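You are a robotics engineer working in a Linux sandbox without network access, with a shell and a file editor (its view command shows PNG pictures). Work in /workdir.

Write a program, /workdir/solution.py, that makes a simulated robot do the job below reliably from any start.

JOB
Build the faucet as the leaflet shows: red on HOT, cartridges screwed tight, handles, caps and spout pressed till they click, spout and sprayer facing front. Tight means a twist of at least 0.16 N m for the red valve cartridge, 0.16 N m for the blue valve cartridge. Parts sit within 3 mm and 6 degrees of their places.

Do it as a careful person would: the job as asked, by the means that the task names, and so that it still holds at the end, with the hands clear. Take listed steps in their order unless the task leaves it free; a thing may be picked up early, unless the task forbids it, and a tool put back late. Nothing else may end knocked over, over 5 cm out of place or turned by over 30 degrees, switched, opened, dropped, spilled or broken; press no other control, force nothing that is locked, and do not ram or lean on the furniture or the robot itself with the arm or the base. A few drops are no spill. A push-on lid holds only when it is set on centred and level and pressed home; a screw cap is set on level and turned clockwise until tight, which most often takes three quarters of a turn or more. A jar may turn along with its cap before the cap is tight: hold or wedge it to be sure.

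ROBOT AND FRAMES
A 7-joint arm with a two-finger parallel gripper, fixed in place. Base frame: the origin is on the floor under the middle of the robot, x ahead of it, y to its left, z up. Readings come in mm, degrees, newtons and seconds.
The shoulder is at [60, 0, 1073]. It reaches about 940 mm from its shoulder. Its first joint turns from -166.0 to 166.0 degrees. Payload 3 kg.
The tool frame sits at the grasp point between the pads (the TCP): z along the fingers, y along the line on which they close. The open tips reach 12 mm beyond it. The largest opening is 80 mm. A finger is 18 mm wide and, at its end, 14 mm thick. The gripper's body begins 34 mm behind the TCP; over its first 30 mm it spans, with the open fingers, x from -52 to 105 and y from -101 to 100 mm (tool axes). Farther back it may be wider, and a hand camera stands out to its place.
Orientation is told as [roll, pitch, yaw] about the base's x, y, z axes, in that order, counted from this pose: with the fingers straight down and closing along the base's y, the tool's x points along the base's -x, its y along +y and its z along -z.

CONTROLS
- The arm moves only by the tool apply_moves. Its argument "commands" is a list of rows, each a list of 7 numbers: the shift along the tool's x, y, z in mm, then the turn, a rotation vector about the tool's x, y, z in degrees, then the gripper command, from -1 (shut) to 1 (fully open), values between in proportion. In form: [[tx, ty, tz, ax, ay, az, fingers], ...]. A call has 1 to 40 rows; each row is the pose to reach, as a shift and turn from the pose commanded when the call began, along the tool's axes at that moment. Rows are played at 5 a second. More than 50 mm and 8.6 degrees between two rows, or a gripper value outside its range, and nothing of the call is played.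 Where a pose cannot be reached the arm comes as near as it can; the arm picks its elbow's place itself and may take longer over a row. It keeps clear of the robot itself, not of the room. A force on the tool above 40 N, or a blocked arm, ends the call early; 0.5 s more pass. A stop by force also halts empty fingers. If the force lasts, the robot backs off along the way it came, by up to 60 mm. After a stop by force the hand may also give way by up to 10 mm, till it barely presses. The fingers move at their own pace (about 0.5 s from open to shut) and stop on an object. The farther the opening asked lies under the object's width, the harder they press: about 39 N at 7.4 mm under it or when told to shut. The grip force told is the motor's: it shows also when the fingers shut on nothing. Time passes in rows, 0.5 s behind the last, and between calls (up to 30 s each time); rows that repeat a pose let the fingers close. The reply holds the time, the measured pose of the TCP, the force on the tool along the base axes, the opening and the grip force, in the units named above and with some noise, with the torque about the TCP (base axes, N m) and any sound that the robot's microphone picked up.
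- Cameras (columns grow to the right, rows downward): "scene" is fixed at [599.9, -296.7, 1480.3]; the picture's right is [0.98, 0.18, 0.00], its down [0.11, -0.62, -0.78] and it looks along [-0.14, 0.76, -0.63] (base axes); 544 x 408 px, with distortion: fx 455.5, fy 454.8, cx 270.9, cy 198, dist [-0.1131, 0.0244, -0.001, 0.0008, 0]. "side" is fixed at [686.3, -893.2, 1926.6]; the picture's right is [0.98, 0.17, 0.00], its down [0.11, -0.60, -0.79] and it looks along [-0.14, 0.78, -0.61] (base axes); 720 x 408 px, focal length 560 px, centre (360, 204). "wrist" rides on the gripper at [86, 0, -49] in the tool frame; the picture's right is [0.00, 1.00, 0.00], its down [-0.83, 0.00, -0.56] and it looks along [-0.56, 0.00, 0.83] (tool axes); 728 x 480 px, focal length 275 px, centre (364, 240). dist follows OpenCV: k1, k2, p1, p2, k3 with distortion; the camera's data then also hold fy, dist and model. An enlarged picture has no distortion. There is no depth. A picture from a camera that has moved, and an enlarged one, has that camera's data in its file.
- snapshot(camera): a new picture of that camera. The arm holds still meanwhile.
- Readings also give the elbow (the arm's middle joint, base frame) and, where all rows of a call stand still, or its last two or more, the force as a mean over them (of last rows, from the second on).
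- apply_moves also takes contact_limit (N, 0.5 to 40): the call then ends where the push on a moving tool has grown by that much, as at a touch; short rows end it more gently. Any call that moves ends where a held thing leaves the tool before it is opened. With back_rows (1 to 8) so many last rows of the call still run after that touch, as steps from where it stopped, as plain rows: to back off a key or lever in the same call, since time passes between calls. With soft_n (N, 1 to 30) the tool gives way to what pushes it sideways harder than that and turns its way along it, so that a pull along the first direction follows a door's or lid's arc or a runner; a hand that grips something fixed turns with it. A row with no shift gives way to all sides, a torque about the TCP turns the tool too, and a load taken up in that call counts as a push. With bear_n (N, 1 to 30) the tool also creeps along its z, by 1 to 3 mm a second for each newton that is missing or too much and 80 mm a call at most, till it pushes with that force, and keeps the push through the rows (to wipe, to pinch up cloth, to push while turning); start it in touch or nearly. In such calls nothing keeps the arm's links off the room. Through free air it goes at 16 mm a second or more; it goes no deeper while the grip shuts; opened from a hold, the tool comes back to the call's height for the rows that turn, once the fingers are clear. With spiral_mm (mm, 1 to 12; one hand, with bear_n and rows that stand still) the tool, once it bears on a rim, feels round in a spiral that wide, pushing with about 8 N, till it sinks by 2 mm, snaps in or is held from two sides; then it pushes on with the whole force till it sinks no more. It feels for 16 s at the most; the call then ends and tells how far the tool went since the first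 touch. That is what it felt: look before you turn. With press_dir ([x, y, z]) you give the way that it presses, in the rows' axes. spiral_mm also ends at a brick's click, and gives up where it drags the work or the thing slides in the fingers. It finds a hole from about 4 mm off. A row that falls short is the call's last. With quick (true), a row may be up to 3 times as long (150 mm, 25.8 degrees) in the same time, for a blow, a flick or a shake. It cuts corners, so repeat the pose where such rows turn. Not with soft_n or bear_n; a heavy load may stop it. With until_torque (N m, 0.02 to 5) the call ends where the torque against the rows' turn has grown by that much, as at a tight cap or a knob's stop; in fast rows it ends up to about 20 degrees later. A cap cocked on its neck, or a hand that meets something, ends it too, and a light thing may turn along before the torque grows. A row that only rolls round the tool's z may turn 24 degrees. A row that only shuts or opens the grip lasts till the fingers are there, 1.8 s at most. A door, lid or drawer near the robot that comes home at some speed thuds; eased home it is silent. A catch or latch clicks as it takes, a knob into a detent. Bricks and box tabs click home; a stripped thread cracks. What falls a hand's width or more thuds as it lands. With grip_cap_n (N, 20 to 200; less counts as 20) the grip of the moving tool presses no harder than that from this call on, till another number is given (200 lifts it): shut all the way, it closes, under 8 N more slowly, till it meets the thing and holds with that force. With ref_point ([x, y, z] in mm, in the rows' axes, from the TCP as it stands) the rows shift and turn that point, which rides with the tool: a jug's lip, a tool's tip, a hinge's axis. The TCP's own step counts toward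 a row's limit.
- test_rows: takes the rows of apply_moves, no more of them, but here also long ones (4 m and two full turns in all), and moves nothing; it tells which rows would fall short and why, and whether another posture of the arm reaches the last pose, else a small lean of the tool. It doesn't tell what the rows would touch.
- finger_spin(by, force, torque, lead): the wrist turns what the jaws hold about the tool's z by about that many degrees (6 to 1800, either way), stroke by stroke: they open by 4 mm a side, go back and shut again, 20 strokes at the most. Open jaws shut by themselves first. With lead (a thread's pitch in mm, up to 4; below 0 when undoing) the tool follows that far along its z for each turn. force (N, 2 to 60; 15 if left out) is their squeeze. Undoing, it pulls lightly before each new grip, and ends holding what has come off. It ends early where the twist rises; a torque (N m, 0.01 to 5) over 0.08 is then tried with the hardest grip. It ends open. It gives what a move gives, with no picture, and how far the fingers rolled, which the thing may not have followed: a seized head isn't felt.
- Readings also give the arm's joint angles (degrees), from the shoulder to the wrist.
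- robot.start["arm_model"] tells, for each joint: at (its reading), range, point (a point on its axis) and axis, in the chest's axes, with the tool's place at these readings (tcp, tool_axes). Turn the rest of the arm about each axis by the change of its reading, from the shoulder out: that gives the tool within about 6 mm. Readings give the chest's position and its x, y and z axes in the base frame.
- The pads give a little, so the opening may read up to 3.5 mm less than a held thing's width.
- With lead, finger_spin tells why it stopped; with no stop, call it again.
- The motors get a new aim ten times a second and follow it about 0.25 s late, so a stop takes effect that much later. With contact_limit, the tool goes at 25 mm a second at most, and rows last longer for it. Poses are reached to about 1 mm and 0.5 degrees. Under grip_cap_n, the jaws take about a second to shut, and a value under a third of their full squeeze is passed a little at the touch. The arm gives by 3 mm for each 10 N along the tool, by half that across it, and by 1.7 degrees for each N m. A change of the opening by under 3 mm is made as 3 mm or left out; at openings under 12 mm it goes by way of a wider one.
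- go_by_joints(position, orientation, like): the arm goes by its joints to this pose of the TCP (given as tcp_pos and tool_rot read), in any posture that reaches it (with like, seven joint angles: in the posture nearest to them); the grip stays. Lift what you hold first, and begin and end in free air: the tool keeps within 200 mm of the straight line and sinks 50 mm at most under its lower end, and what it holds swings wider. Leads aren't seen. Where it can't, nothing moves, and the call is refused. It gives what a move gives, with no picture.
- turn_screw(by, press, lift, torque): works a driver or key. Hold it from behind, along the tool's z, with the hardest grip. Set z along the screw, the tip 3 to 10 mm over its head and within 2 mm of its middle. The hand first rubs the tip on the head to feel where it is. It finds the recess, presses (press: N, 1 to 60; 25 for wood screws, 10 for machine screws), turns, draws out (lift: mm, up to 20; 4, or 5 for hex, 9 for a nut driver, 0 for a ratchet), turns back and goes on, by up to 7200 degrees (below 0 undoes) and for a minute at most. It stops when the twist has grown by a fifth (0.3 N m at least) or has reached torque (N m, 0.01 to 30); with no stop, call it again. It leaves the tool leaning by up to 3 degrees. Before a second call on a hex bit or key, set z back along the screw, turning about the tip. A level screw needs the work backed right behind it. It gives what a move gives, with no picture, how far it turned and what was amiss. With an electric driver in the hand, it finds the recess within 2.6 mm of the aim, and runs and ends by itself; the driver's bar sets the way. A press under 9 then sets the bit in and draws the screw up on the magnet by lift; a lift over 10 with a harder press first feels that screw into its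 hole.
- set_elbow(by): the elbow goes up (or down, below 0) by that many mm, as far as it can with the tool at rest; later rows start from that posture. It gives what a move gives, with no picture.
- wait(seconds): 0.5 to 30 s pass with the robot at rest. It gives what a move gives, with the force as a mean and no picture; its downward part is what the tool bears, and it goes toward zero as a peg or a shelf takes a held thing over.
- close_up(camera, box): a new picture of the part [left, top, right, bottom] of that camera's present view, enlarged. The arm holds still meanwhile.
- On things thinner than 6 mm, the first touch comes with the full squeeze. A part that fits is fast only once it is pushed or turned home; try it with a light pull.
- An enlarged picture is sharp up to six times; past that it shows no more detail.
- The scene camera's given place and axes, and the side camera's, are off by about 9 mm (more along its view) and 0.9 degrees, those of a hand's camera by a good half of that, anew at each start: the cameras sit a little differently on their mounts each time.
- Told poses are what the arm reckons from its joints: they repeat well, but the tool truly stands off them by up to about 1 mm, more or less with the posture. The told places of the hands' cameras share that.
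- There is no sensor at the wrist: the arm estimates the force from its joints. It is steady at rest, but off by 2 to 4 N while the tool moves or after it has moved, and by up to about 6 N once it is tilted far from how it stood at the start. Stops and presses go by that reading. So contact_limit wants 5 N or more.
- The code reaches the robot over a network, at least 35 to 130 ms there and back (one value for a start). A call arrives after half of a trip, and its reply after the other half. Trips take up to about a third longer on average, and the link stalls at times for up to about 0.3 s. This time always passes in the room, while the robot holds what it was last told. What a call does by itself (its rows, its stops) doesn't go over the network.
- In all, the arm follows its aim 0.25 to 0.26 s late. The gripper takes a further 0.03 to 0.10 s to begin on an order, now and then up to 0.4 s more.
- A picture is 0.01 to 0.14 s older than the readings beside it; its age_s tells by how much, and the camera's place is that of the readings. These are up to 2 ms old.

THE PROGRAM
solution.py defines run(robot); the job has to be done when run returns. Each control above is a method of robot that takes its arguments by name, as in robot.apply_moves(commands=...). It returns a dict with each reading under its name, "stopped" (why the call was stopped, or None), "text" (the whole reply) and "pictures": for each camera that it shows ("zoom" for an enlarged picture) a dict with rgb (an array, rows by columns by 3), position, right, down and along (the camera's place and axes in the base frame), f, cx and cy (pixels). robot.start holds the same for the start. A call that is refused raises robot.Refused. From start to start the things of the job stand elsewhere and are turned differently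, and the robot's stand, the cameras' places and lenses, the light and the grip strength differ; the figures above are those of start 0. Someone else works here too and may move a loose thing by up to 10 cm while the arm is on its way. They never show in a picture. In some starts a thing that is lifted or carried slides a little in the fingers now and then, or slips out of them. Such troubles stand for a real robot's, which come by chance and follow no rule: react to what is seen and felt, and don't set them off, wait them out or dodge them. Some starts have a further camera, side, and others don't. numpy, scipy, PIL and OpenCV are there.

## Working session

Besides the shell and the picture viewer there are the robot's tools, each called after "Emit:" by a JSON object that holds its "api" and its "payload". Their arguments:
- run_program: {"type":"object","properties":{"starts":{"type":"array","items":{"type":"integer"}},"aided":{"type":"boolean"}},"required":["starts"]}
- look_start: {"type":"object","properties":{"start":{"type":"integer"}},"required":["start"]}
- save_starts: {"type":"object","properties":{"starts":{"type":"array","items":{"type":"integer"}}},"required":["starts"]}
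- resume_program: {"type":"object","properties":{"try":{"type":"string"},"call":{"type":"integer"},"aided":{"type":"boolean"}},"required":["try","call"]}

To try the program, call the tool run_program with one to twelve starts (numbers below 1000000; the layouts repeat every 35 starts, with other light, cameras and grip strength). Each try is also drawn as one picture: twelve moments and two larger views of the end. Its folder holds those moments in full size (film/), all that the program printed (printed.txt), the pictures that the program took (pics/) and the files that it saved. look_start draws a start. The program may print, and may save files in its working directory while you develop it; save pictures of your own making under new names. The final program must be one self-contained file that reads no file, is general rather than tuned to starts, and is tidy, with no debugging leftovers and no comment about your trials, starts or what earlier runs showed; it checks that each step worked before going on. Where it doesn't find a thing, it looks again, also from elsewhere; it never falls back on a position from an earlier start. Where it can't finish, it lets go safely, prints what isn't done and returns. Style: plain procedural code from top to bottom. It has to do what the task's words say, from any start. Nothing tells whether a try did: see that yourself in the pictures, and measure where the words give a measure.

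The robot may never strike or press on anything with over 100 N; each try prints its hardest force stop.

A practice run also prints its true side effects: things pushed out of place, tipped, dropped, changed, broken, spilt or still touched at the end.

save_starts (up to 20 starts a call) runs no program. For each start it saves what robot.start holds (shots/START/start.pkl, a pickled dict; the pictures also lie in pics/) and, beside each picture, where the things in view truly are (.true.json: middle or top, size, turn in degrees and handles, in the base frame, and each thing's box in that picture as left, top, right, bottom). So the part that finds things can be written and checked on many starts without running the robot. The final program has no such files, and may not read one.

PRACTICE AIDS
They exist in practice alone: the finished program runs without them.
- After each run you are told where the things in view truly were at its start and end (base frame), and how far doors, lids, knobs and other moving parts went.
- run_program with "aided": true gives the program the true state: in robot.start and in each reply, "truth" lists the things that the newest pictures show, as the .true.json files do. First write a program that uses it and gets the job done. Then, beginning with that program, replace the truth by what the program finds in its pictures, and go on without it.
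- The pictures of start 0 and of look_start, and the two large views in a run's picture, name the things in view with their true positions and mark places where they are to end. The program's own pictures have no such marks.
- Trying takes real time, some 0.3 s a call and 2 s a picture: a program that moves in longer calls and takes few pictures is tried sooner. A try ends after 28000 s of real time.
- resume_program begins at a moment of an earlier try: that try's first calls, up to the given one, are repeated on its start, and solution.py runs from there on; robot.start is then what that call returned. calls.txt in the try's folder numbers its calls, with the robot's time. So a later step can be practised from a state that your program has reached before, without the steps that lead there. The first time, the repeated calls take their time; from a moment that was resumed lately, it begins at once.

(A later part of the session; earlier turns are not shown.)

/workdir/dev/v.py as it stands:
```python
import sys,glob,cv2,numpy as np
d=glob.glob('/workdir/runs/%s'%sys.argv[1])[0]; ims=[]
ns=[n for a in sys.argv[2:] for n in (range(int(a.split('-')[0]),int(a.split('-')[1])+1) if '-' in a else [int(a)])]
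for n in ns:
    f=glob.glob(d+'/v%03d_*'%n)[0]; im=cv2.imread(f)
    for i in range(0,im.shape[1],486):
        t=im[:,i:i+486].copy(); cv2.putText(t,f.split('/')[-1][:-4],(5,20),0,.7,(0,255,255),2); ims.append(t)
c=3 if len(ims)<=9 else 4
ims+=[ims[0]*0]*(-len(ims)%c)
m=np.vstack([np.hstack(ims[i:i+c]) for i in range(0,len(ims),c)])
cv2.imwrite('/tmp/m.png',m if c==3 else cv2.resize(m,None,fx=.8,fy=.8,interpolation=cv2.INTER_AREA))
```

Emit:
{"api": "run_program", "payload": {"starts": [57,58,59,60,61,62,63,64,65,67,68,69]}}

```text
start 57: the program ran to its end; ended at 828 s after 405 calls; force stops 0; side effects: none; picture: runs/030_start57/film.png
truly, at the start (base frame, mm): faucet body middle [697.0, -425.0, 792.0], turned 43.0 degrees; valve cover middle [654.0, -75.0, 765.0], turned -71.0 degrees; valve cover middle [294.0, -430.0, 765.0], turned 46.0 degrees; spout collar middle [540.0, -285.0, 761.0], turned 40.0 degrees; side sprayer middle [403.0, -688.0, 808.0], turned -13.0 degrees; red valve cartridge middle [829.0, -267.0, 778.0], turned -135.0 degrees; red ringed handle middle [702.0, -134.0, 771.0], turned -38.0 degrees; red index cap middle [660.0, -192.0, 759.0], turned -142.0 degrees; blue valve cartridge middle [487.0, -605.0, 778.0], turned -135.0 degrees; blue ringed handle middle [365.0, -467.0, 771.0], turned -67.0 degrees; blue index cap middle [457.0, -403.0, 759.0], turned -135.0 degrees; gooseneck spout middle [893.0, -175.0, 860.0], turned -136.0 degrees
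truly, at the end (base frame, mm): faucet body middle [697.0, -425.0, 792.0], turned 43.0 degrees; valve cover middle [745.0, -381.0, 806.0], turned 52.0 degrees; valve cover middle [597.0, -517.0, 806.0], turned -34.0 degrees; spout collar middle [670.0, -449.0, 797.0], turned 73.0 degrees; side sprayer middle [805.0, -336.0, 830.0], turned 43.0 degrees; red valve cartridge middle [597.0, -517.0, 815.0], turned 154.0 degrees; red ringed handle middle [597.0, -517.0, 844.0], turned -68.0 degrees; red index cap middle [597.0, -517.0, 863.0], turned -166.0 degrees; blue valve cartridge middle [744.0, -381.0, 815.0], turned -169.0 degrees; blue ringed handle middle [744.0, -381.0, 844.0], turned 128.0 degrees; blue index cap middle [744.0, -381.0, 863.0], turned -120.0 degrees; gooseneck spout middle [709.0, -490.0, 916.0], turned 43.0 degrees; gray kit board middle [602.0, -379.0, 763.0], turned -135.0 degrees

start 58: the program ran to its end; ended at 1239 s after 512 calls; force stops 0; side effects: none; picture: runs/030_start58/film.png
truly, at the start (base frame, mm): faucet body middle [496.0, 435.0, 792.0], turned -45.0 degrees; valve cover middle [458.0, 316.0, 770.0], turned 38.0 degrees; valve cover middle [417.0, 238.0, 770.0], turned 31.0 degrees; spout collar middle [259.0, 426.0, 761.0], turned -56.0 degrees; side sprayer middle [772.0, 230.0, 808.0], turned -45.0 degrees; red valve cartridge middle [356.0, 634.0, 778.0], turned -45.0 degrees; red ringed handle middle [249.0, 508.0, 771.0], turned -45.0 degrees; red index cap middle [322.0, 433.0, 759.0], turned -45.0 degrees; blue valve cartridge middle [693.0, 293.0, 778.0], turned -45.0 degrees; blue ringed handle middle [565.0, 188.0, 771.0], turned -45.0 degrees; blue index cap middle [491.0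, 262.0, 759.0], turned -45.0 degrees; gooseneck spout middle [263.0, 698.0, 860.0], turned -46.0 degrees
truly, at the end (base frame, mm): faucet body middle [495.0, 435.0, 792.0], turned -45.0 degrees; valve cover middle [400.0, 531.0, 806.0], turned 68.0 degrees; valve cover middle [541.0, 388.0, 806.0], turned 23.0 degrees; spout collar middle [259.0, 426.0, 761.0], turned -56.0 degrees; side sprayer middle [772.0, 230.0, 808.0], turned -45.0 degrees; red valve cartridge middle [400.0, 531.0, 815.0], turned -101.0 degrees; red ringed handle middle [400.0, 531.0, 844.0], turned -56.0 degrees; red index cap middle [323.0, 433.0, 759.0], turned -45.0 degrees; blue valve cartridge middle [541.0, 389.0, 815.0], turned -1.0 degrees; blue ringed handle middle [541.0, 389.0, 844.0], turned -11.0 degrees; blue index cap middle [491.0, 262.0, 759.0], turned -45.0 degrees; gooseneck spout middle [263.0, 698.0, 860.0], turned -46.0 degrees; gray kit board middle [467.0, 407.0, 763.0], turned -45.0 degrees
Stopped: the hand has no way to move the red cap. Not done: red cap, blue cap, spout collar, spout, sprayer

start 59: the program ran to its end; ended at 765 s after 389 calls; force stops 0; side effects: none; picture: runs/030_start59/film.png
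truly, at the start (base frame, mm): faucet body middle [598.0, -383.0, 792.0], turned -151.0 degrees; valve cover middle [644.0, -51.0, 770.0], turned -158.0 degrees; valve cover middle [295.0, -382.0, 770.0], turned -45.0 degrees; spout collar middle [378.0, -524.0, 761.0], turned 101.0 degrees; side sprayer middle [364.0, -662.0, 808.0], turned -134.0 degrees; red valve cartridge middle [760.0, -238.0, 778.0], turned -134.0 degrees; red ringed handle middle [624.0, -144.0, 771.0], turned -72.0 degrees; red index cap middle [558.0, -209.0, 759.0], turned -134.0 degrees; blue valve cartridge middle [425.0, -582.0, 778.0], turned -134.0 degrees; blue ringed handle middle [317.0, -456.0, 771.0], turned -134.0 degrees; blue index cap middle [391.0, -380.0, 759.0], turned -134.0 degrees; gooseneck spout middle [823.0, -145.0, 860.0], turned -135.0 degrees; gray kit board middle [535.0, -354.0, 763.0], turned -134.0 degrees
truly, at the end (base frame, mm): faucet body middle [598.0, -382.0, 792.0], turned -151.0 degrees; valve cover middle [714.0, -316.0, 806.0], turned -170.0 degrees; valve cover middle [541.0, -414.0, 806.0], turned -15.0 degrees; spout collar middle [627.0, -365.0, 797.0], turned -179.0 degrees; side sprayer middle [471.0, -444.0, 830.0], turned -149.0 degrees; red valve cartridge middle [715.0, -316.0, 815.0], turned 172.0 degrees; red ringed handle middle [715.0, -316.0, 844.0], turned -82.0 degrees; red index cap middle [715.0, -316.0, 863.0], turned -140.0 degrees; blue valve cartridge middle [541.0, -414.0, 815.0], turned -88.0 degrees; blue ringed handle middle [541.0, -414.0, 844.0], turned -115.0 degrees; blue index cap middle [541.0, -414.0, 863.0], turned -122.0 degrees; gooseneck spout middle [600.0, -316.0, 916.0], turned -151.0 degrees; gray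 kit board middle [536.0, -354.0, 763.0], turned -134.0 degrees

start 60: the program ran to its end; ended at 823 s after 410 calls; force stops 0; side effects: none; picture: runs/030_start60/film.png
truly, at the start (base frame, mm): faucet body middle [420.0, 521.0, 792.0], turned -45.0 degrees; valve cover middle [112.0, 657.0, 770.0], turned -131.0 degrees; valve cover middle [495.0, 604.0, 770.0], turned 95.0 degrees; spout collar middle [401.0, 696.0, 761.0], turned 149.0 degrees; side sprayer middle [698.0, 319.0, 808.0], turned -45.0 degrees; red valve cartridge middle [278.0, 719.0, 778.0], turned -45.0 degrees; red ringed handle middle [173.0, 591.0, 771.0], turned -45.0 degrees; red index cap middle [247.0, 517.0, 759.0], turned -45.0 degrees; blue valve cartridge middle [617.0, 359.0, 767.0], turned -141.0 degrees; blue ringed handle middle [499.0, 268.0, 771.0], turned 54.0 degrees; blue index cap middle [417.0, 348.0, 759.0], turned -45.0 degrees; gooseneck spout middle [185.0, 782.0, 860.0], turned -45.0 degrees
truly, at the end (base frame, mm): faucet body middle [420.0, 521.0, 792.0], turned -45.0 degrees; valve cover middle [466.0, 475.0, 806.0], turned -135.0 degrees; valve cover middle [323.0, 615.0, 806.0], turned 111.0 degrees; spout collar middle [395.0, 546.0, 797.0], turned -131.0 degrees; side sprayer middle [514.0, 417.0, 830.0], turned -44.0 degrees; red valve cartridge middle [324.0, 616.0, 815.0], turned -94.0 degrees; red ringed handle middle [324.0, 616.0, 844.0], turned -55.0 degrees; red index cap middle [324.0, 616.0, 863.0], turned -50.0 degrees; blue valve cartridge middle [466.0, 475.0, 815.0], turned -112.0 degrees; blue ringed handle middle [466.0, 475.0, 844.0], turned 74.0 degrees; blue index cap middle [466.0, 475.0, 863.0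], turned -19.0 degrees; gooseneck spout middle [355.0, 505.0, 916.0], turned -45.0 degrees; gray kit board middle [392.0, 493.0, 763.0], turned -45.0 degrees

start 61: the program ran to its end; ended at 816 s after 395 calls; force stops 0; side effects: none; picture: runs/030_start61/film.png
truly, at the start (base frame, mm): faucet body middle [390.0, 517.0, 792.0], turned 70.0 degrees; valve cover middle [249.0, 660.0, 770.0], turned -90.0 degrees; valve cover middle [426.0, 250.0, 770.0], turned -171.0 degrees; spout collar middle [91.0, 604.0, 761.0], turned -133.0 degrees; side sprayer middle [707.0, 325.0, 808.0], turned -44.0 degrees; red valve cartridge middle [285.0, 723.0, 778.0], turned -44.0 degrees; red ringed handle middle [180.0, 595.0, 771.0], turned -44.0 degrees; red index cap middle [223.0, 572.0, 759.0], turned 77.0 degrees; blue valve cartridge middle [631.0, 359.0, 767.0], turned -67.0 degrees; blue ringed handle middle [501.0, 279.0, 771.0], turned -44.0 degrees; blue index cap middle [450.0, 331.0, 759.0], turned -122.0 degrees; gooseneck spout middle [191.0, 785.0, 860.0], turned -45.0 degrees; gray kit board middle [400.0, 498.0, 763.0], turned -44.0 degrees
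truly, at the end (base frame, mm): faucet body middle [390.0, 517.0, 792.0], turned 70.0 degrees; valve cover middle [412.0, 578.0, 806.0], turned -120.0 degrees; valve cover middle [343.0, 390.0, 806.0], turned -151.0 degrees; spout collar middle [377.0, 484.0, 797.0], turned 145.0 degrees; side sprayer middle [446.0, 646.0, 830.0], turned 69.0 degrees; red valve cartridge middle [343.0, 391.0, 815.0], turned -109.0 degrees; red ringed handle middle [343.0, 391.0, 844.0], turned -99.0 degrees; red index cap middle [343.0, 391.0, 863.0], turned 60.0 degrees; blue valve cartridge middle [412.0, 578.0, 815.0], turned -31.0 degrees; blue ringed handle middle [412.0, 578.0, 844.0], turned -20.0 degrees; blue index cap middle [412.0, 578.0, 863.0], turned -72.0 degrees; gooseneck spout middle [431.0, 465.0, 916.0], turned 70.0 degrees; gray kit board middle [400.0, 498.0, 763.0], turned -44.0 degrees

start 62: the program ran to its end; ended at 773 s after 387 calls; force stops 0; side effects: none; picture: runs/030_start62/film.png
truly, at the start (base frame, mm): faucet body middle [594.0, -116.0, 792.0], turned 88.0 degrees; valve cover middle [457.0, 190.0, 770.0], turned -11.0 degrees; valve cover middle [601.0, -462.0, 770.0], turned -80.0 degrees; spout collar middle [428.0, -104.0, 761.0], turned 106.0 degrees; side sprayer middle [667.0, -457.0, 808.0], turned -92.0 degrees; red valve cartridge middle [675.0, 123.0, 778.0], turned -92.0 degrees; red ringed handle middle [510.0, 114.0, 771.0], turned -92.0 degrees; red index cap middle [512.0, 32.0, 759.0], turned -95.0 degrees; blue valve cartridge middle [658.0, -357.0, 778.0], turned -92.0 degrees; blue ringed handle middle [494.0, -336.0, 771.0], turned -92.0 degrees; blue index cap middle [501.0, -260.0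, 759.0], turned 137.0 degrees; gooseneck spout middle [659.0, 234.0, 860.0], turned -92.0 degrees; gray kit board middle [587.0, -114.0, 763.0], turned -92.0 degrees; faucet leaflet middle [924.0, 17.0, 873.0], turned -77.0 degrees
truly, at the end (base frame, mm): faucet body middle [593.0, -116.0, 792.0], turned 88.0 degrees; valve cover middle [595.0, -52.0, 806.0], turned -21.0 degrees; valve cover middle [589.0, -251.0, 806.0], turned -50.0 degrees; spout collar middle [592.0, -152.0, 797.0], turned -179.0 degrees; side sprayer middle [605.0, 24.0, 830.0], turned 88.0 degrees; red valve cartridge middle [589.0, -251.0, 815.0], turned 173.0 degrees; red ringed handle middle [589.0, -251.0, 844.0], turned -117.0 degrees; red index cap middle [589.0, -251.0, 863.0], turned -108.0 degrees; blue valve cartridge middle [595.0, -51.0, 815.0], turned -67.0 degrees; blue ringed handle middle [595.0, -51.0, 844.0], turned -91.0 degrees; blue index cap middle [595.0, -51.0, 863.0], turned 132.0 degrees; gooseneck spout middle [649.0, -153.0, 916.0], turned 88.0 degrees; gray kit board middle [587.0, -114.0, 763.0], turned -92.0 degrees

start 63: the program ran to its end; ended at 1058 s after 548 calls; force stops 0; side effects: none; picture: runs/030_start63/film.png
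truly, at the start (base frame, mm): faucet body middle [382.0, 555.0, 792.0], turned -45.0 degrees; valve cover middle [244.0, 516.0, 770.0], turned 146.0 degrees; valve cover middle [508.0, 362.0, 770.0], turned -52.0 degrees; spout collar middle [443.0, 668.0, 761.0], turned 135.0 degrees; side sprayer middle [660.0, 353.0, 808.0], turned -45.0 degrees; red valve cartridge middle [239.0, 752.0, 778.0], turned -45.0 degrees; red ringed handle middle [134.0, 624.0, 771.0], turned -45.0 degrees; red index cap middle [189.0, 544.0, 759.0], turned 56.0 degrees; blue valve cartridge middle [580.0, 414.0, 778.0], turned -45.0 degrees; blue ringed handle middle [454.0, 308.0, 771.0], turned -45.0 degrees; blue index cap middle [396.0, 348.0, 759.0], turned 50.0 degrees; gooseneck spout middle [146.0, 815.0, 860.0], turned -45.0 degrees; gray kit board middle [353.0, 526.0, 763.0], turned -45.0 degrees
truly, at the end (base frame, mm): faucet body middle [381.0, 554.0, 792.0], turned -45.0 degrees; valve cover middle [285.0, 649.0, 806.0], turned 131.0 degrees; valve cover middle [426.0, 508.0, 806.0], turned -83.0 degrees; spout collar middle [356.0, 578.0, 797.0], turned 174.0 degrees; side sprayer middle [475.0, 450.0, 830.0], turned -46.0 degrees; red valve cartridge middle [285.0, 649.0, 815.0], turned -93.0 degrees; red ringed handle middle [285.0, 649.0, 844.0], turned -55.0 degrees; red index cap middle [285.0, 649.0, 863.0], turned 52.0 degrees; blue valve cartridge middle [427.0, 508.0, 815.0], turned 15.0 degrees; blue ringed handle middle [427.0, 508.0, 844.0], turned -29.0 degrees; blue index cap middle [427.0, 508.0, 863.0], turned 62.0 degrees; gooseneck spout middle [316.0, 538.0, 916.0], turned -45.0 degrees; gray kit board middle [354.0, 526.0, 763.0], turned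 -45.0 degrees

start 64: the program ran to its end; ended at 998 s after 473 calls; force stops 0; side effects: none; picture: runs/030_start64/film.png
truly, at the start (base frame, mm): faucet body middle [413.0, 465.0, 792.0], turned 145.0 degrees; valve cover middle [186.0, 397.0, 770.0], turned 153.0 degrees; valve cover middle [251.0, 361.0, 770.0], turned -11.0 degrees; spout collar middle [339.0, 349.0, 761.0], turned -133.0 degrees; side sprayer middle [651.0, 260.0, 808.0], turned -45.0 degrees; red valve cartridge middle [234.0, 664.0, 778.0], turned -45.0 degrees; red ringed handle middle [128.0, 537.0, 771.0], turned -45.0 degrees; red index cap middle [154.0, 486.0, 759.0], turned 35.0 degrees; blue valve cartridge middle [572.0, 323.0, 778.0], turned -45.0 degrees; blue ringed handle middle [430.0, 227.0, 771.0], turned -17.0 degrees; blue index cap middle [370.0, 292.0, 759.0], turned -45.0 degrees; gooseneck spout middle [142.0, 728.0, 860.0], turned -46.0 degrees; gray kit board middle [346.0, 437.0, 763.0], turned -45.0 degrees; faucet leaflet middle [530.0, 707.0, 873.0], turned -51.0 degrees
truly, at the end (base frame, mm): faucet body middle [413.0, 464.0, 792.0], turned 145.0 degrees; valve cover middle [360.0, 502.0, 806.0], turned 152.0 degrees; valve cover middle [522.0, 386.0, 806.0], turned -6.0 degrees; spout collar middle [440.0, 444.0, 797.0], turned 176.0 degrees; side sprayer middle [303.0, 552.0, 830.0], turned 146.0 degrees; red valve cartridge middle [523.0, 386.0, 815.0], turned -171.0 degrees; red ringed handle middle [523.0, 386.0, 844.0], turned -90.0 degrees; red index cap middle [523.0, 386.0, 863.0], turned -6.0 degrees; blue valve cartridge middle [360.0, 502.0, 815.0], turned 31.0 degrees; blue ringed handle middle [360.0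, 502.0, 845.0], turned 8.0 degrees; blue index cap middle [360.0, 502.0, 863.0], turned -28.0 degrees; gooseneck spout middle [474.0, 491.0, 916.0], turned 145.0 degrees; gray kit board middle [346.0, 437.0, 763.0], turned -45.0 degrees

start 65: the program ran to its end; ended at 845 s after 426 calls; force stops 0; side effects: none; picture: runs/030_start65/film.png
truly, at the start (base frame, mm): faucet body middle [402.0, 479.0, 792.0], turned -45.0 degrees; valve cover middle [162.0, 833.0, 770.0], turned 87.0 degrees; valve cover middle [759.0, 285.0, 770.0], turned -45.0 degrees; spout collar middle [555.0, 187.0, 761.0], turned -124.0 degrees; side sprayer middle [679.0, 276.0, 808.0], turned -45.0 degrees; red valve cartridge middle [260.0, 677.0, 778.0], turned -45.0 degrees; red ringed handle middle [154.0, 549.0, 771.0], turned -45.0 degrees; red index cap middle [228.0, 475.0, 759.0], turned -45.0 degrees; blue valve cartridge middle [600.0, 338.0, 778.0], turned -45.0 degrees; blue ringed handle middle [473.0, 232.0, 771.0], turned -45.0 degrees; blue index cap middle [426.0, 270.0, 759.0], turned 136.0 degrees; gooseneck spout middle [167.0, 740.0, 860.0], turned -45.0 degrees
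truly, at the end (base frame, mm): faucet body middle [401.0, 479.0, 792.0], turned -45.0 degrees; valve cover middle [305.0, 575.0, 806.0], turned 62.0 degrees; valve cover middle [447.0, 432.0, 806.0], turned -25.0 degrees; spout collar middle [377.0, 503.0, 797.0], turned -49.0 degrees; side sprayer middle [496.0, 374.0, 830.0], turned -44.0 degrees; red valve cartridge middle [306.0, 574.0, 815.0], turned -139.0 degrees; red ringed handle middle [306.0, 574.0, 844.0], turned -60.0 degrees; red index cap middle [306.0, 574.0, 863.0], turned -35.0 degrees; blue valve cartridge middle [448.0, 433.0, 815.0], turned 64.0 degrees; blue ringed handle middle [448.0, 433.0, 845.0], turned -10.0 degrees; blue index cap middle [448.0, 433.0, 863.0], turned 147.0 degrees; gooseneck spout middle [336.0, 463.0, 916.0], turned -45.0 degrees; gray kit board middle [374.0, 451.0, 763.0], turned -45.0 degrees

start 67: the program ran to its end; ended at 914 s after 433 calls; force stops 0; side effects: none; picture: runs/030_start67/film.png
truly, at the start (base frame, mm): faucet body middle [540.0, 478.0, 792.0], turned -46.0 degrees; valve cover middle [530.0, 663.0, 770.0], turned 47.0 degrees; valve cover middle [895.0, 188.0, 761.0], turned -124.0 degrees; spout collar middle [423.0, 293.0, 758.0], turned 174.0 degrees; side sprayer middle [815.0, 272.0, 808.0], turned -46.0 degrees; red valve cartridge middle [400.0, 677.0, 778.0], turned -46.0 degrees; red ringed handle middle [293.0, 551.0, 771.0], turned -46.0 degrees; red index cap middle [367.0, 476.0, 759.0], turned -46.0 degrees; blue valve cartridge middle [737.0, 335.0, 778.0], turned -46.0 degrees; blue ringed handle middle [608.0, 230.0, 771.0], turned -46.0 degrees; blue index cap middle [535.0, 305.0, 759.0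], turned -46.0 degrees; gooseneck spout middle [308.0, 742.0, 860.0], turned -46.0 degrees; gray kit board middle [511.0, 450.0, 763.0], turned -46.0 degrees
truly, at the end (base frame, mm): faucet body middle [539.0, 478.0, 792.0], turned -46.0 degrees; valve cover middle [445.0, 574.0, 806.0], turned 112.0 degrees; valve cover middle [585.0, 430.0, 806.0], turned -78.0 degrees; spout collar middle [515.0, 502.0, 797.0], turned 87.0 degrees; side sprayer middle [632.0, 372.0, 830.0], turned -46.0 degrees; red valve cartridge middle [445.0, 574.0, 815.0], turned -96.0 degrees; red ringed handle middle [445.0, 574.0, 844.0], turned -56.0 degrees; red index cap middle [445.0, 574.0, 863.0], turned -45.0 degrees; blue valve cartridge middle [585.0, 431.0, 815.0], turned -1.0 degrees; blue ringed handle middle [585.0, 431.0, 844.0], turned -30.0 degrees; blue index cap middle [585.0, 431.0, 863.0], turned -40.0 degrees; gooseneck spout middle [475.0, 462.0, 916.0], turned -45.0 degrees; gray kit board middle [512.0, 450.0, 763.0], turned -46.0 degrees

start 68: the program ran to its end; ended at 772 s after 398 calls; force stops 0; side effects: none; picture: runs/030_start68/film.png
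truly, at the start (base frame, mm): faucet body middle [591.0, 523.0, 792.0], turned -42.0 degrees; valve cover middle [204.0, 753.0, 770.0], turned 103.0 degrees; valve cover middle [729.0, 195.0, 770.0], turned -142.0 degrees; spout collar middle [514.0, 351.0, 761.0], turned -159.0 degrees; side sprayer middle [819.0, 305.0, 808.0], turned -43.0 degrees; red valve cartridge middle [388.0, 693.0, 778.0], turned -43.0 degrees; red ringed handle middle [286.0, 562.0, 771.0], turned -43.0 degrees; red index cap middle [311.0, 518.0, 759.0], turned -130.0 degrees; blue valve cartridge middle [738.0, 364.0, 778.0], turned -43.0 degrees; blue ringed handle middle [602.0, 247.0, 771.0], turned -135.0 degrees; blue index cap middle [559.0, 290.0, 759.0], turned -55.0 degrees; gooseneck spout middle [293.0, 753.0, 860.0], turned -43.0 degrees; gray kit board middle [508.0, 470.0, 763.0], turned -43.0 degrees
truly, at the end (base frame, mm): faucet body middle [591.0, 523.0, 792.0], turned -42.0 degrees; valve cover middle [491.0, 613.0, 806.0], turned 38.0 degrees; valve cover middle [639.0, 480.0, 806.0], turned -137.0 degrees; spout collar middle [564.0, 547.0, 797.0], turned 161.0 degrees; side sprayer middle [690.0, 423.0, 830.0], turned -42.0 degrees; red valve cartridge middle [490.0, 613.0, 815.0], turned -96.0 degrees; red ringed handle middle [490.0, 613.0, 844.0], turned -59.0 degrees; red index cap middle [490.0, 613.0, 863.0], turned -139.0 degrees; blue valve cartridge middle [639.0, 479.0, 815.0], turned 11.0 degrees; blue ringed handle middle [639.0, 479.0, 844.0], turned -120.0 degrees; blue index cap middle [639.0, 479.0, 863.0], turned -40.0 degrees; gooseneck spout middle [527.0, 504.0, 916.0], turned -42.0 degrees; gray kit board middle [509.0, 470.0, 763.0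], turned -43.0 degrees

start 69: the program ran to its end; ended at 889 s after 436 calls; force stops 0; side effects: none; picture: runs/030_start69/film.png
truly, at the start (base frame, mm): faucet body middle [497.0, -361.0, 792.0], turned 50.0 degrees; valve cover middle [455.0, -124.0, 770.0], turned -70.0 degrees; valve cover middle [292.0, -240.0, 770.0], turned -130.0 degrees; spout collar middle [512.0, -23.0, 758.0], turned 107.0 degrees; side sprayer middle [256.0, -612.0, 808.0], turned -138.0 degrees; red valve cartridge middle [677.0, -213.0, 778.0], turned -138.0 degrees; red ringed handle middle [555.0, -101.0, 771.0], turned -138.0 degrees; red index cap middle [507.0, -156.0, 759.0], turned -32.0 degrees; blue valve cartridge middle [322.0, -536.0, 778.0], turned -138.0 degrees; blue ringed handle middle [222.0, -404.0, 771.0], turned -138.0 degrees; blue index cap middle [297.0, -361.0, 759.0], turned -161.0 degrees; gooseneck spout middle [745.0, -123.0, 860.0], turned -138.0 degrees; gray kit board middle [446.0, -315.0, 763.0], turned -138.0 degrees
truly, at the end (base frame, mm): faucet body middle [497.0, -360.0, 792.0], turned 50.0 degrees; valve cover middle [409.0, -463.0, 806.0], turned -129.0 degrees; valve cover middle [539.0, -312.0, 806.0], turned -103.0 degrees; spout collar middle [474.0, -387.0, 797.0], turned -114.0 degrees; side sprayer middle [593.0, -259.0, 830.0], turned 51.0 degrees; red valve cartridge middle [409.0, -463.0, 815.0], turned 97.0 degrees; red ringed handle middle [409.0, -463.0, 844.0], turned -178.0 degrees; red index cap middle [409.0, -463.0, 863.0], turned -66.0 degrees; blue valve cartridge middle [539.0, -311.0, 815.0], turned -62.0 degrees; blue ringed handle middle [539.0, -311.0, 844.0], turned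 -102.0 degrees; blue index cap middle [539.0, -311.0, 863.0], turned -135.0 degrees; gooseneck spout middle [517.0, -424.0, 916.0], turned 50.0 degrees; gray kit board middle [446.0, -315.0, 763.0], turned -138.0 degrees
```

```bash
cd /workdir; python3 dev/s.py 30 | cut -c1-700
```

```text
030_start57 t 827.8 END cpu 60 
  [valve cover -135 L129] v021_inspect 0.68 t24 | v022_confirm 0.39 t24 | v029_seated 0.40 t2
  [valve cover 65 L169] v030_inspect 0.71 t25 | v038_seated 0.32 t0
  [spout -35 L403] plan spout c71 lean18 stage | hold 3.6/1.0 | hold 4.9/1.9 | hold 6.4/1.9
030_start58 t 1238.5 END cpu 276 Stopped: the hand has no way to move the red cap. Not done: red cap, blue cap, spout collar, spout, sprayer
  [blue handle 65 L258] v049_confirm 0.00 t0 | !! the blue handle is no longer where it was seen | SURVEY
  [red cap -135 L331] v059_inspect 0.76 t174 | !! the hand has no way to move the red cap | SURVEY | v060_inspect 0.79 t174 | !! the hand has no way to move the red cap | SURVEY | v061_inspect 0.96 t178 | !! the hand has no way to move the red cap | SURVEY | v062_inspect 0.94 t176 | !! the hand has no way to move the red cap | SURVEY | v063_inspect 0.99 t177 | !! the hand has no way to move the red cap | SURVEY | v064_inspect 0.93 t176 | !! the hand has no way to move the red cap | SURVEY | v065_inspect 0.95 t176 | !! the hand has no way to move the red cap | SURVEY | v066_inspect 0.91 t176 | !! the hand has no way to move the red cap | SURVEY | v067_inspect 0.85 t176 | !! the hand has no wa
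030_start59 t 764.5 END cpu 49 
  [valve cover 65 L184] v038_seated 0.39 t0
  [spout collar -35 L383] sunk 34.6/43.5 | borne to 11.8
030_start60 t 823.5 END cpu 57 
  [blue cartridge 65 L90] v011_inspect 0.82 t82 | plan blue cartridge c246 lean8 stage | v014_inspect 0.90 t90 | plan blue cartridge c81 lean45 final
  [sprayer 140 L491] sunk 22.7/25.7
030_start61 t 815.6 END cpu 43 
  [blue cartridge 65 L87] v011_inspect 0.81 t85 | plan blue cartridge c75 lean40 final
  [valve cover -135 L138] v029_seated 0.40 t0
  [red cap -135 L300] sunk 4.6/5.5
  [blue cap 65 L345] sunk 4.6/5.5
030_start62 t 772.6 END cpu 45 
030_start63 t 1057.7 END cpu 100 
  [valve cover 65 L174] v038_seated 0.34 t0
  [sprayer 140 L481] !! the sprayer slipped out of the fingers | SURVEY | v097_inspect 0.79 t79 | plan sprayer c112 lean5 stage | scene 0.23 | hold 7.3/3.9 | scene 0.28 | hold 4.4/2.1 | sunk 30.4/25.7 | scene 0.29 | sunk 29.6/25.7 | sunk 29.4/25.7 | scene 0.29 | hold 4.6/2.7 | sunk 30.6/25.7 | sunk 28.5/25.7 | scene 0.3 | hold 6.5/3.4 | sunk 3.6/25.7 | borne to 3.5 | borne to 3.5 | borne to 3.1 | scene 0.33 | sunk 4.3/25.7 | borne to 4.3 | borne to 4.2 | borne to 4.3 | !! the sprayer would not go down | scene 0.16 | scene 0.17 | SURVEY | scene 0.21 | scene 0.13
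030_start64 t 998.3 END cpu 133 
  [red cartridge -135 L38] THUD | !! the red cartridge slipped out of the fingers | SURVEY
  [red cap -135 L340] sunk 4.3/5.5
  [spout -35 L462] THUD | !! the spout slipped out of the fingers | SURVEY | v092_inspect 0.69 t97 | plan spout c116 lean31 final | SURVEY | hold 13.5/4.9
030_start65 t 845.4 END cpu 64 
  [valve cover -135 L142] room inf 111.05374096310693 | SWING spout 90 111 | plan valve cover c95 lean38 final | v034_seated 0.40 t1 | v035_seated 0.41 t0
  [valve cover 65 L210] v044_seated 0.34 t0
  [red handle -135 L248] sunk 13.5/15.6
  [spout collar -35 L426] sunk 20.5/43.5
  [spout -35 L474] hold 4.5/1.6 | hold 4.4/1.4
030_start67 t 913.5 END cpu 64 
  [valve cover 65 L176] v030_inspect 0.80 t89 | plan valve cover c245 lean22 stage | v033_inspect 0.75 t90 | plan valve cover c75 lean45 final | sunk 18.0/31.3
  [blue cap 65 L365] v076_hold 0.40 t0
  [spout collar -35 L401] v078_inspect 0.90 t154 | hold 5.6/0.7 | !! the spout collar can't be put down as it is held | SURVEY
  [spout -35 L482] hold 22.6/6.5
030_start68 t 771.5 END cpu 45 
  [spout -35 L416] sunk 9.4/24.4 | borne to 8.7 | borne to 8.9 | borne to 8.8 | hold 7.4/0.5
030_start69 t 888.9 END cpu 54 
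  [blue cartridge 65 L90] sunk 6.6/9.5
  [valve cover -135 L153] !! the valve cover slipped out of the fingers | SURVEY
  [valve cover 65 L225] SURVEY | hold 5.1/3.1
  [spout collar -35 L437] v078_inspect 0.76 t28 | plan spout collar c63 lean28 final
  [sprayer 140 L524] scene 0.27 | scene 0.32
```

```bash
cd /workdir; grep -v '^      \.' runs/030_start58/log.txt | sed -n 1,14p | cut -c1-200; grep -v '^      \.' runs/030_start58/log.txt | awk '/===== red cap/,0' | cut -c1-200 | head -50; sed -n 120,362p src/c_plan.py
```

```text
   elbow aside -110
calibrate [496.4 435.  752.3] 0.68 [-1.65  0.48 -1.57 -0.   -0.42  0.02]
body [496.4 435.  752.3] [ -0.   -0.  -45.4] board [468. 406. 752.] [  0.    0.  -44.6]
  thing spout [276. 709. 890.] tilt 2 0.79
  thing sprayer [777. 234. 827.] tilt 4 0.59
  thing blue cartridge [695. 291. 779.] tilt 8 0.66
  thing red handle [249. 509. 771.] tilt 4 0.61
  thing red cartridge [357. 636. 777.] tilt 4 0.57
  thing blue handle [566. 187. 773.] tilt 1 0.57
  thing blue cap [492. 262. 758.] tilt 6 0.92
  thing red cap [324. 433. 757.] tilt 8 0.84
  thing valve cover [417. 237. 771.] tilt 5 0.90
  thing valve cover [458. 316. 770.] tilt 1 0.80
  thing spout collar [260. 428. 759.] tilt 14 0.72
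===== red cap -135 584.7
   v059_inspect.jpg red cap score 0.76 foot [322.8 432.5 764.1] tilt 174.2 [ 0.1   0.01 -0.99]
TROUBLE the hand has no way to move the red cap
   elbow aside 67
body [495.9 434.3 752.3] [ -0.   -0.  -45.4] board [468. 406. 752.] [  0.    0.  -44.6]
  thing spout [276. 709. 890.] tilt 2 0.79
  thing blue cap [492. 262. 758.] tilt 6 0.92
  thing red cap [323. 433. 758.] tilt 174 0.84
  thing spout collar [260. 428. 759.] tilt 14 0.72
  thing sprayer [778. 234. 827.] tilt 1 0.66
   v060_inspect.jpg red cap score 0.79 foot [322.9 432.5 763.7] tilt 174.2 [ 0.1   0.01 -0.99]
TROUBLE the hand has no way to move the red cap
   elbow aside 65
   elbow aside 69
   elbow aside 72
body [495.9 434.3 752.3] [ -0.   -0.  -45.4] board [468. 406. 752.] [  0.    0.  -44.6]
  thing spout [276. 709. 890.] tilt 2 0.79
  thing blue cap [492. 262. 758.] tilt 6 0.92
  thing red cap [324. 433. 758.] tilt 174 0.84
  thing spout collar [260. 428. 759.] tilt 14 0.72
  thing sprayer [778. 234. 827.] tilt 1 0.66
   v061_inspect.jpg red cap score 0.96 foot [323.1 432.9 764.2] tilt 178.0 [ 0.03  0.01 -1.  ]
TROUBLE the hand has no way to move the red cap
   elbow aside 62
body [495.9 434.3 752.3] [ -0.   -0.  -45.4] board [468. 406. 752.] [  0.    0.  -44.6]
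  thing spout [276. 709. 890.] tilt 2 0.79
  thing blue cap [492. 262. 758.] tilt 6 0.92
  thing red cap [323. 433. 758.] tilt 178 0.84
  thing spout collar [260. 428. 759.] tilt 14 0.72
  thing sprayer [778. 234. 827.] tilt 1 0.66
   elbow aside -61
   v062_inspect.jpg red cap score 0.94 foot [323.1 432.7 763.9] tilt 176.3 [ 0.06  0.02 -1.  ]
TROUBLE the hand has no way to move the red cap
   elbow aside 77
body [495.9 434.3 752.3] [ -0.   -0.  -45.4] board [468. 406. 752.] [  0.    0.  -44.6]
  thing spout [276. 709. 890.] tilt 2 0.79
  thing blue cap [492. 262. 758.] tilt 6 0.92
  thing red cap [323. 433. 758.] tilt 176 0.84
  thing spout collar [260. 428. 759.] tilt 14 0.72
  thing sprayer [778. 234. 827.] tilt 1 0.66
   elbow aside -79
   v063_inspect.jpg red cap score 0.99 foot [323.  432.5 763.8] tilt 177.1 [ 0.04  0.03 -1.  ]
TROUBLE the hand has no way to move the red cap
   elbow aside 76
   elbow aside 88
   elbow aside 103
body [495.9 434.3 752.3] [ -0.   -0.  -45.4] board [468. 406. 752.] [  0.    0.  -44.6]
  thing spout [276. 709. 890.] tilt 2 0.79
  thing blue cap [492. 262. 758.] tilt 6 0.92
  thing red cap [323. 433. 758.] tilt 177 0.84
    least = room.min(1, initial=99)
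    squeeze = 2 * tight.sum(1) + 20 * tight.max(1, initial=0) + 150 * np.maximum(1.5 - least, 0)
    cost[able] += np.where(least < 0, np.inf, squeeze)
    return cost


def strain_of(poses, balls, blocks):
    return strain(np.array([pose[0] for pose in poses]), np.array([pose[1] for pose in poses]), balls, blocks)


# ---------------------------------------------------------------- choosing grasps

def round_grasps(height, ways):
    """Rows of tool poses all round a part's axis, one for each way: a lean, a skew and how far aside and back."""
    rows = []
    for lean, skew, aside, back in ways:
        rots = [pointing(spin, lean) @ yawed(skew) for spin in range(0, 360, 15)]
        cost = abs(back - 3) * (1.5 + 2 * abs(np.sin(np.radians(lean)))) + 3 * abs(aside)
        rows.append(([(height * UP + rot @ [aside, 0, -back], rot) for rot in rots], cost))
    return rows


def spout_grasps():
    spots = [(arc_point(angle), turn([angle, 0, 0]), abs(angle - 60) * 0.15) for angle in np.arange(7.5, 175, 15)]
    spots += [(height * UP, np.eye(3), 15) for height in (100, 130)]
    leans = np.r_[-142.5:-30:7.5, 37.5:150:7.5]
    ways = list(product(range(0, 360, 30), leans, [1])) + list(product((0, 180), leans, [4.5]))
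    return [([backed((place, tube @ pointing(spin, lean)), back)],
             cost + abs(abs(lean) - 90) / 10 + abs(spin % 180 - 90) * 0.3 + back)
            for place, tube, cost in spots for spin, lean, back in ways]


def sprayer_grasps():
    ways = list(product([95], (90, 270), range(-60, 61, 5), [3]))
    ways += product((50, 65, 80), range(0, 360, 15), np.r_[-120:-30:7.5, 37.5:121:7.5], (1, 5))
    return [([backed((height * UP, pointing(spin, lean)), back)], 0 if height == 95 else 10 + back)
            for height, spin, lean, back in ways]


def make_grip(kind, width, rows, exact):
    """Tool poses in a part's frame that close on one width, in rows that hold it alike, with a cost for each row."""
    places, rots = (np.array([[pose[i] for pose in row] for row, _ in rows]) for i in (0, 1))
    balls = hand_balls(width + 2 * GAP)
    points = places[:, :1] + balls[:, :3] @ rots[:, 0].transpose(0, 2, 1)
    free = (gaps(points, blocks_of(kind['shape'], (np.zeros(3), np.eye(3)))) - balls[:, 3]).min(1) > 1.5
    own = np.array([cost for _, cost in rows]) + (0 if exact else 40)
    return dict(width=width, exact=exact, places=places[free], rots=rots[free], own=own[free])


def round_grips(kind):
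    width, length = kind['width'], kind['skin'][:, 2].max()
    square = [(lean, 0, 0, back) for lean, back in product(np.arange(-180, 180, 7.5), (0.5, 3, 5.5, 8, 10.5))
              if back * abs(np.sin(np.radians(lean))) < 6.5]
    grips = [make_grip(kind, width, round_grasps(kind['middle'][2], square), True)]
    for skew in (0, 30, 60, 90):
        ways = product(np.r_[-120:-59:15, 60:121:15], {skew, -skew}, (-4, 0, 4), (width / 5, width / 5 + 3))
        height = length / 2 if skew else kind['middle'][2]
        grips.append(make_grip(kind, yawed(skew)[0] @ [width, -length, 0], round_grasps(height, ways), False))
    if 'stem' in kind:
        grips.append(make_grip(kind, kind['stem'][1], round_grasps(kind['stem'][0], square[::2]), False))
    return grips


def grips_of(kind):
    """The exact grip with which a kind of part is fitted, and after it the rough ones that serve only to move it."""
    if 'grips' not in kind and kind['round']:
        kind['grips'] = round_grips(kind)
    elif 'grips' not in kind:
        kind['grips'] = [make_grip(kind, kind['width'], spout_grasps() if kind is SPOUT else sprayer_grasps(), True)]
    return kind['grips']


def roofed(places, rots, balls, blocks):
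    """At which tool poses something overhangs the hand, so that it can't rise straight up."""
    posts = [block((each[:3], np.eye(3)), (0, 0, -60), (0, 0, 60), each[15]) for each in blocks
             if not each[12:14].any() and each[2] > places[:, 2].min(initial=np.inf)]
    return (gaps(places[:, None] + balls[:, :3] @ rots.transpose(0, 2, 1), posts) < balls[:, 3] + 1).any(1)


def stop_costs(width, places, rots, rise, blocks):
    """The cost of tool poses at which a part is taken or left, with the ways back along the tool and up."""
    lean = np.degrees(np.arccos(np.clip(-rots[:, 2, 2], -1, 1)))
    cost = 0.25 * lean + 0.004 * lean ** 2 + 10 * np.maximum(lean - 74, 0) + 0.02 * abs(postures(places, rots)[4])
    cost[lean > 88] = np.inf
    balls = hand_balls(width + 2 * GAP)
    for back, up, weight in ((0, 0, 1), (1, 0, 0.3), (0, 1, 0.3), (0.5, 0, 0.01), (0, 0.5, 0.01)):
        left = np.isfinite(cost)
        stops = places[left] - back * APPROACH * rots[left, :, 2] + up * rise * UP, rots[left]
        cost[left] += weight * strain(*stops, balls, blocks)
        if back + up == 1:
            cost[left] += 80 * roofed(*stops, balls, blocks)
    return cost


def grasp_costs(grip, pose, rise, blocks):
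    places, rots = point_of(pose, grip['places']).reshape(-1, 3), (pose[1] @ grip['rots']).reshape(-1, 3, 3)
    return stop_costs(grip['width'], places, rots, rise, blocks).reshape(grip['places'].shape[:2])


def take_costs(grip, thing, blocks):
    return grasp_costs(grip, thing['pose'], thing['rise'], blocks) + grip['own'][:, None]


def site_costs(grip, site, blocks):
    return grasp_costs(grip, site['pose'], site['hover'], blocks).min(1)


def grasp_of(grip, row, column):
    return dict(width=grip['width'], exact=grip['exact'], pose=(grip['places'][row, column], grip['rots'][row, column]))


def home_site(kind, body, x, yaw=0):
    """Where a part goes on the body: its pose once it has slid down, and the rises over that to meet and to aim."""
    return dict(pose=chain(body, (np.array([x, 0, kind['rest']]), yawed(yaw))), x=x, final=yaw == 0, cost=0,
                entry=kind['entry'] - kind['rest'], hover=kind['hover'] - kind['rest'])


def board_sites(kind, board, blocks, stances):
    """Free spots on the board where a part may rest in one of the stances."""
    spots = point_of(board, [(x, y, 0) for x in range(-360, 361, 20) for y in range(-100, 121, 20)])
    merit = np.minimum(gaps(spots + 20 * UP, blocks[2:]), 100) - 0.1 * abs(radius_of(spots.T) - 560)
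    sites = []
    for _ in range(3):
        spot = spots[merit.argmax()]
        merit[np.linalg.norm(spots - spot, axis=1) < 130] = -999
        for rot, height in stances:
            pose = spot + height * UP - rot @ kind['middle'] * [1, 1, 0], rot
            points = point_of(pose, kind['skin'])
            on_board = (abs(point_of(inverse(board), points))[:, :2] < [420, 165]).all()
            if on_board and gaps(points, blocks[2:]).min() > 15:
                sites.append(dict(pose=pose, x=None, final=False, cost=40 * (rot[2, 2] < 0.5), hover=30))
    return sites


def plan_move(thing, sites, blocks, whim, then=()):
    """The cheapest way to take a thing to one of the sites: its cost, the grasp and the site.

    whim is the size of random costs that make a second go differ from the first.
    then lists the sites of which one is to be reached by the next move.
    """
    grips = grips_of(thing['kind'])
    picks = [take_costs(grip, thing, blocks) for grip in (grips if then else grips[:1])]
    picks = [pick + whim * (np.random.random((len(pick), 1)) + np.random.random(pick.shape[1])) for pick in picks]
    later = np.min([site_costs(grips[0], site, blocks) + site['cost'] for site in then] or [0], 0) + grips[0]['own']
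    best = dict(cost=np.inf)
    for site in sites if any(np.isfinite(pick.min()) for pick in picks) else []:
        onward = min((site_costs(grips[0], site, blocks) + later).min(), 400) + 30 if then else 0
        for grip, pick in zip(grips, picks):
            costs = pick.min(1) + site['cost'] + onward
            left = costs < best['cost']
            costs[left] += site_costs(dict(grip, places=grip['places'][left], rots=grip['rots'][left]), site, blocks)
            row = costs.argmin()
            if costs[row] < best['cost']:
                best = dict(cost=costs[row], grasp=grasp_of(grip, row, pick[row].argmin()), site=site)
    return best


def swung(pose, pivot, angle):
    return pivot + yawed(angle) @ (pose[0] - pivot), yawed(angle) @ pose[1]


def plan_swing(thing, blocks, outcome):
    """The cheapest way to swing a tall part round in its stand; outcome gives the cost that follows from a pose."""
    kind = thing['kind']
    grip = grips_of(kind)[0]
    pivot = point_of(thing['pose'], kind['stand'] / 2 * UP)
    best = dict(cost=np.inf)
    for way in (30, -30):
        costs = 0
        for angle in range(0, 7 * way, way):
            pose = swung(thing['pose'], pivot, angle)
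            costs = np.maximum(costs, take_costs(grip, dict(pose=pose, rise=SWING_RISE), blocks)[:, 0])
            if not np.isfinite(costs.min()) or gaps(point_of(pose, kind['skin']), blocks[2:4]).min() < 8:
                break
            cost = costs.min() + abs(angle) / 10 + outcome(pose) if angle else np.inf
            if cost < best['cost']:
                best = dict(cost=cost, grasp=grasp_of(grip, costs.argmin(), 0), pivot=pivot, angle=angle)
    return best


# ---------------------------------------------------------------- choosing ways

def coordinates(pose, roll):
    """A tool pose as position, yaw and lean, with the yaw wound as the wrist's roll has it."""
    lean = swing(-UP, pose[1][:, 2])
    yaw = turn_of(lean.T @ pose[1] @ TOOL_DOWN)[2]
    near = bearing_of(pose[0]) - roll
    return np.r_[pose[0], (yaw - near + 180) % 360 - 180 + near, turn_of(lean)]


def through(stations, step):
    """Tool poses along straight lines through stations, given as coordinates."""
    poses = []
    for a, b in zip(stations, stations[1:]):
        distance, angle = np.linalg.norm((b - a)[:3]), abs(b - a)[3] + np.linalg.norm((b - a)[4:])
        count = int(np.ceil(max(distance / step, angle / 7.5)))
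        poses += [(q[:3], turn(q[4:]) @ pointing(q[3])) for q in np.linspace(a, b, count + 1)[1:]]
    return poses


def way_out(station, balls, blocks):
    """A station beside the given one, or that itself, from which the hand can rise freely."""
    def hardship(side):
        over = np.r_[side[:2], side[2] + 60, side[3:]]
        top = np.r_[at_bearing(bearing_of(side), min(radius_of(side), 680), side[2] + 210), side[3:]]
        return strain_of(through([station, side, over, top], 12), balls, blocks).max()

    steps = [np.r_[yawed(angle) @ [length, 0, 15], 0, 0, 0, 0]
             for length in (35, 70, 110) for angle in range(0, 360, 45)]
    return min([station] + [station + step for step in steps], key=hardship)


def best_way(ends, inner, balls, blocks, loaded):
    """The stations of a clear way between the ends that rises from the inner stations, low and short where that can be.

    With a load, ways that lead high or towards the table's edge cost more, since the load might fall.
    """
    far = max(radius_of(q) for q in inner)
    radii = [far] + [radius for radius in (720, 680, 610, 540, 495, 450) if radius < far]
    ways = [(0.05 * rise + 0.02 * (far - radius) + loaded * (rise ** 2 + (far - radius) ** 2) / 1500, rise, radius)
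            for rise in (0, 35, 80, 140, 210, 290) for radius in radii]
    best = np.inf, None
    for detour, rise, radius in sorted(ways):
        if detour < best[0]:
            height = max(inner[0][2], inner[1][2]) + rise
            raised = [np.r_[q[:2], height, q[3:]] for q in inner]
            drawn = [np.r_[at_bearing(bearing_of(q), min(radius_of(q), radius), height), q[3:]] for q in inner]
            for middle in ([raised[0], *drawn, raised[1]], drawn):
                stations = [ends[0], inner[0], *middle, inner[1], ends[1]]
                poses = through(stations, 18)
                cost = strain_of(poses[1:] + poses[-1:], balls, blocks) if poses else np.zeros(1)
                best = min(best, (cost.max() + 0.1 * cost.sum() + detour, stations), key=lambda each: each[0])
    return best[1]


def plan_route(start, roll, goal, balls, blocks, loaded):
    """Tool poses from start to goal that keep clear of the blocks."""
    ends = [coordinates(start, roll), coordinates(goal, postures(goal[0][None], goal[1][None])[4][0])]
    stations = (best_way(ends, ends, balls, blocks, loaded)
                or best_way(ends, [way_out(end, balls, blocks) for end in ends], balls, blocks, loaded))
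    if not stations:
        raise Trouble('there is no clear way for the hand')
    return through(stations, 32)
```

```bash
cd /workdir; rm -f /tmp/m.png; python3 dev/v.py 030_start58 59-62 67
```

```text
(no output)
```

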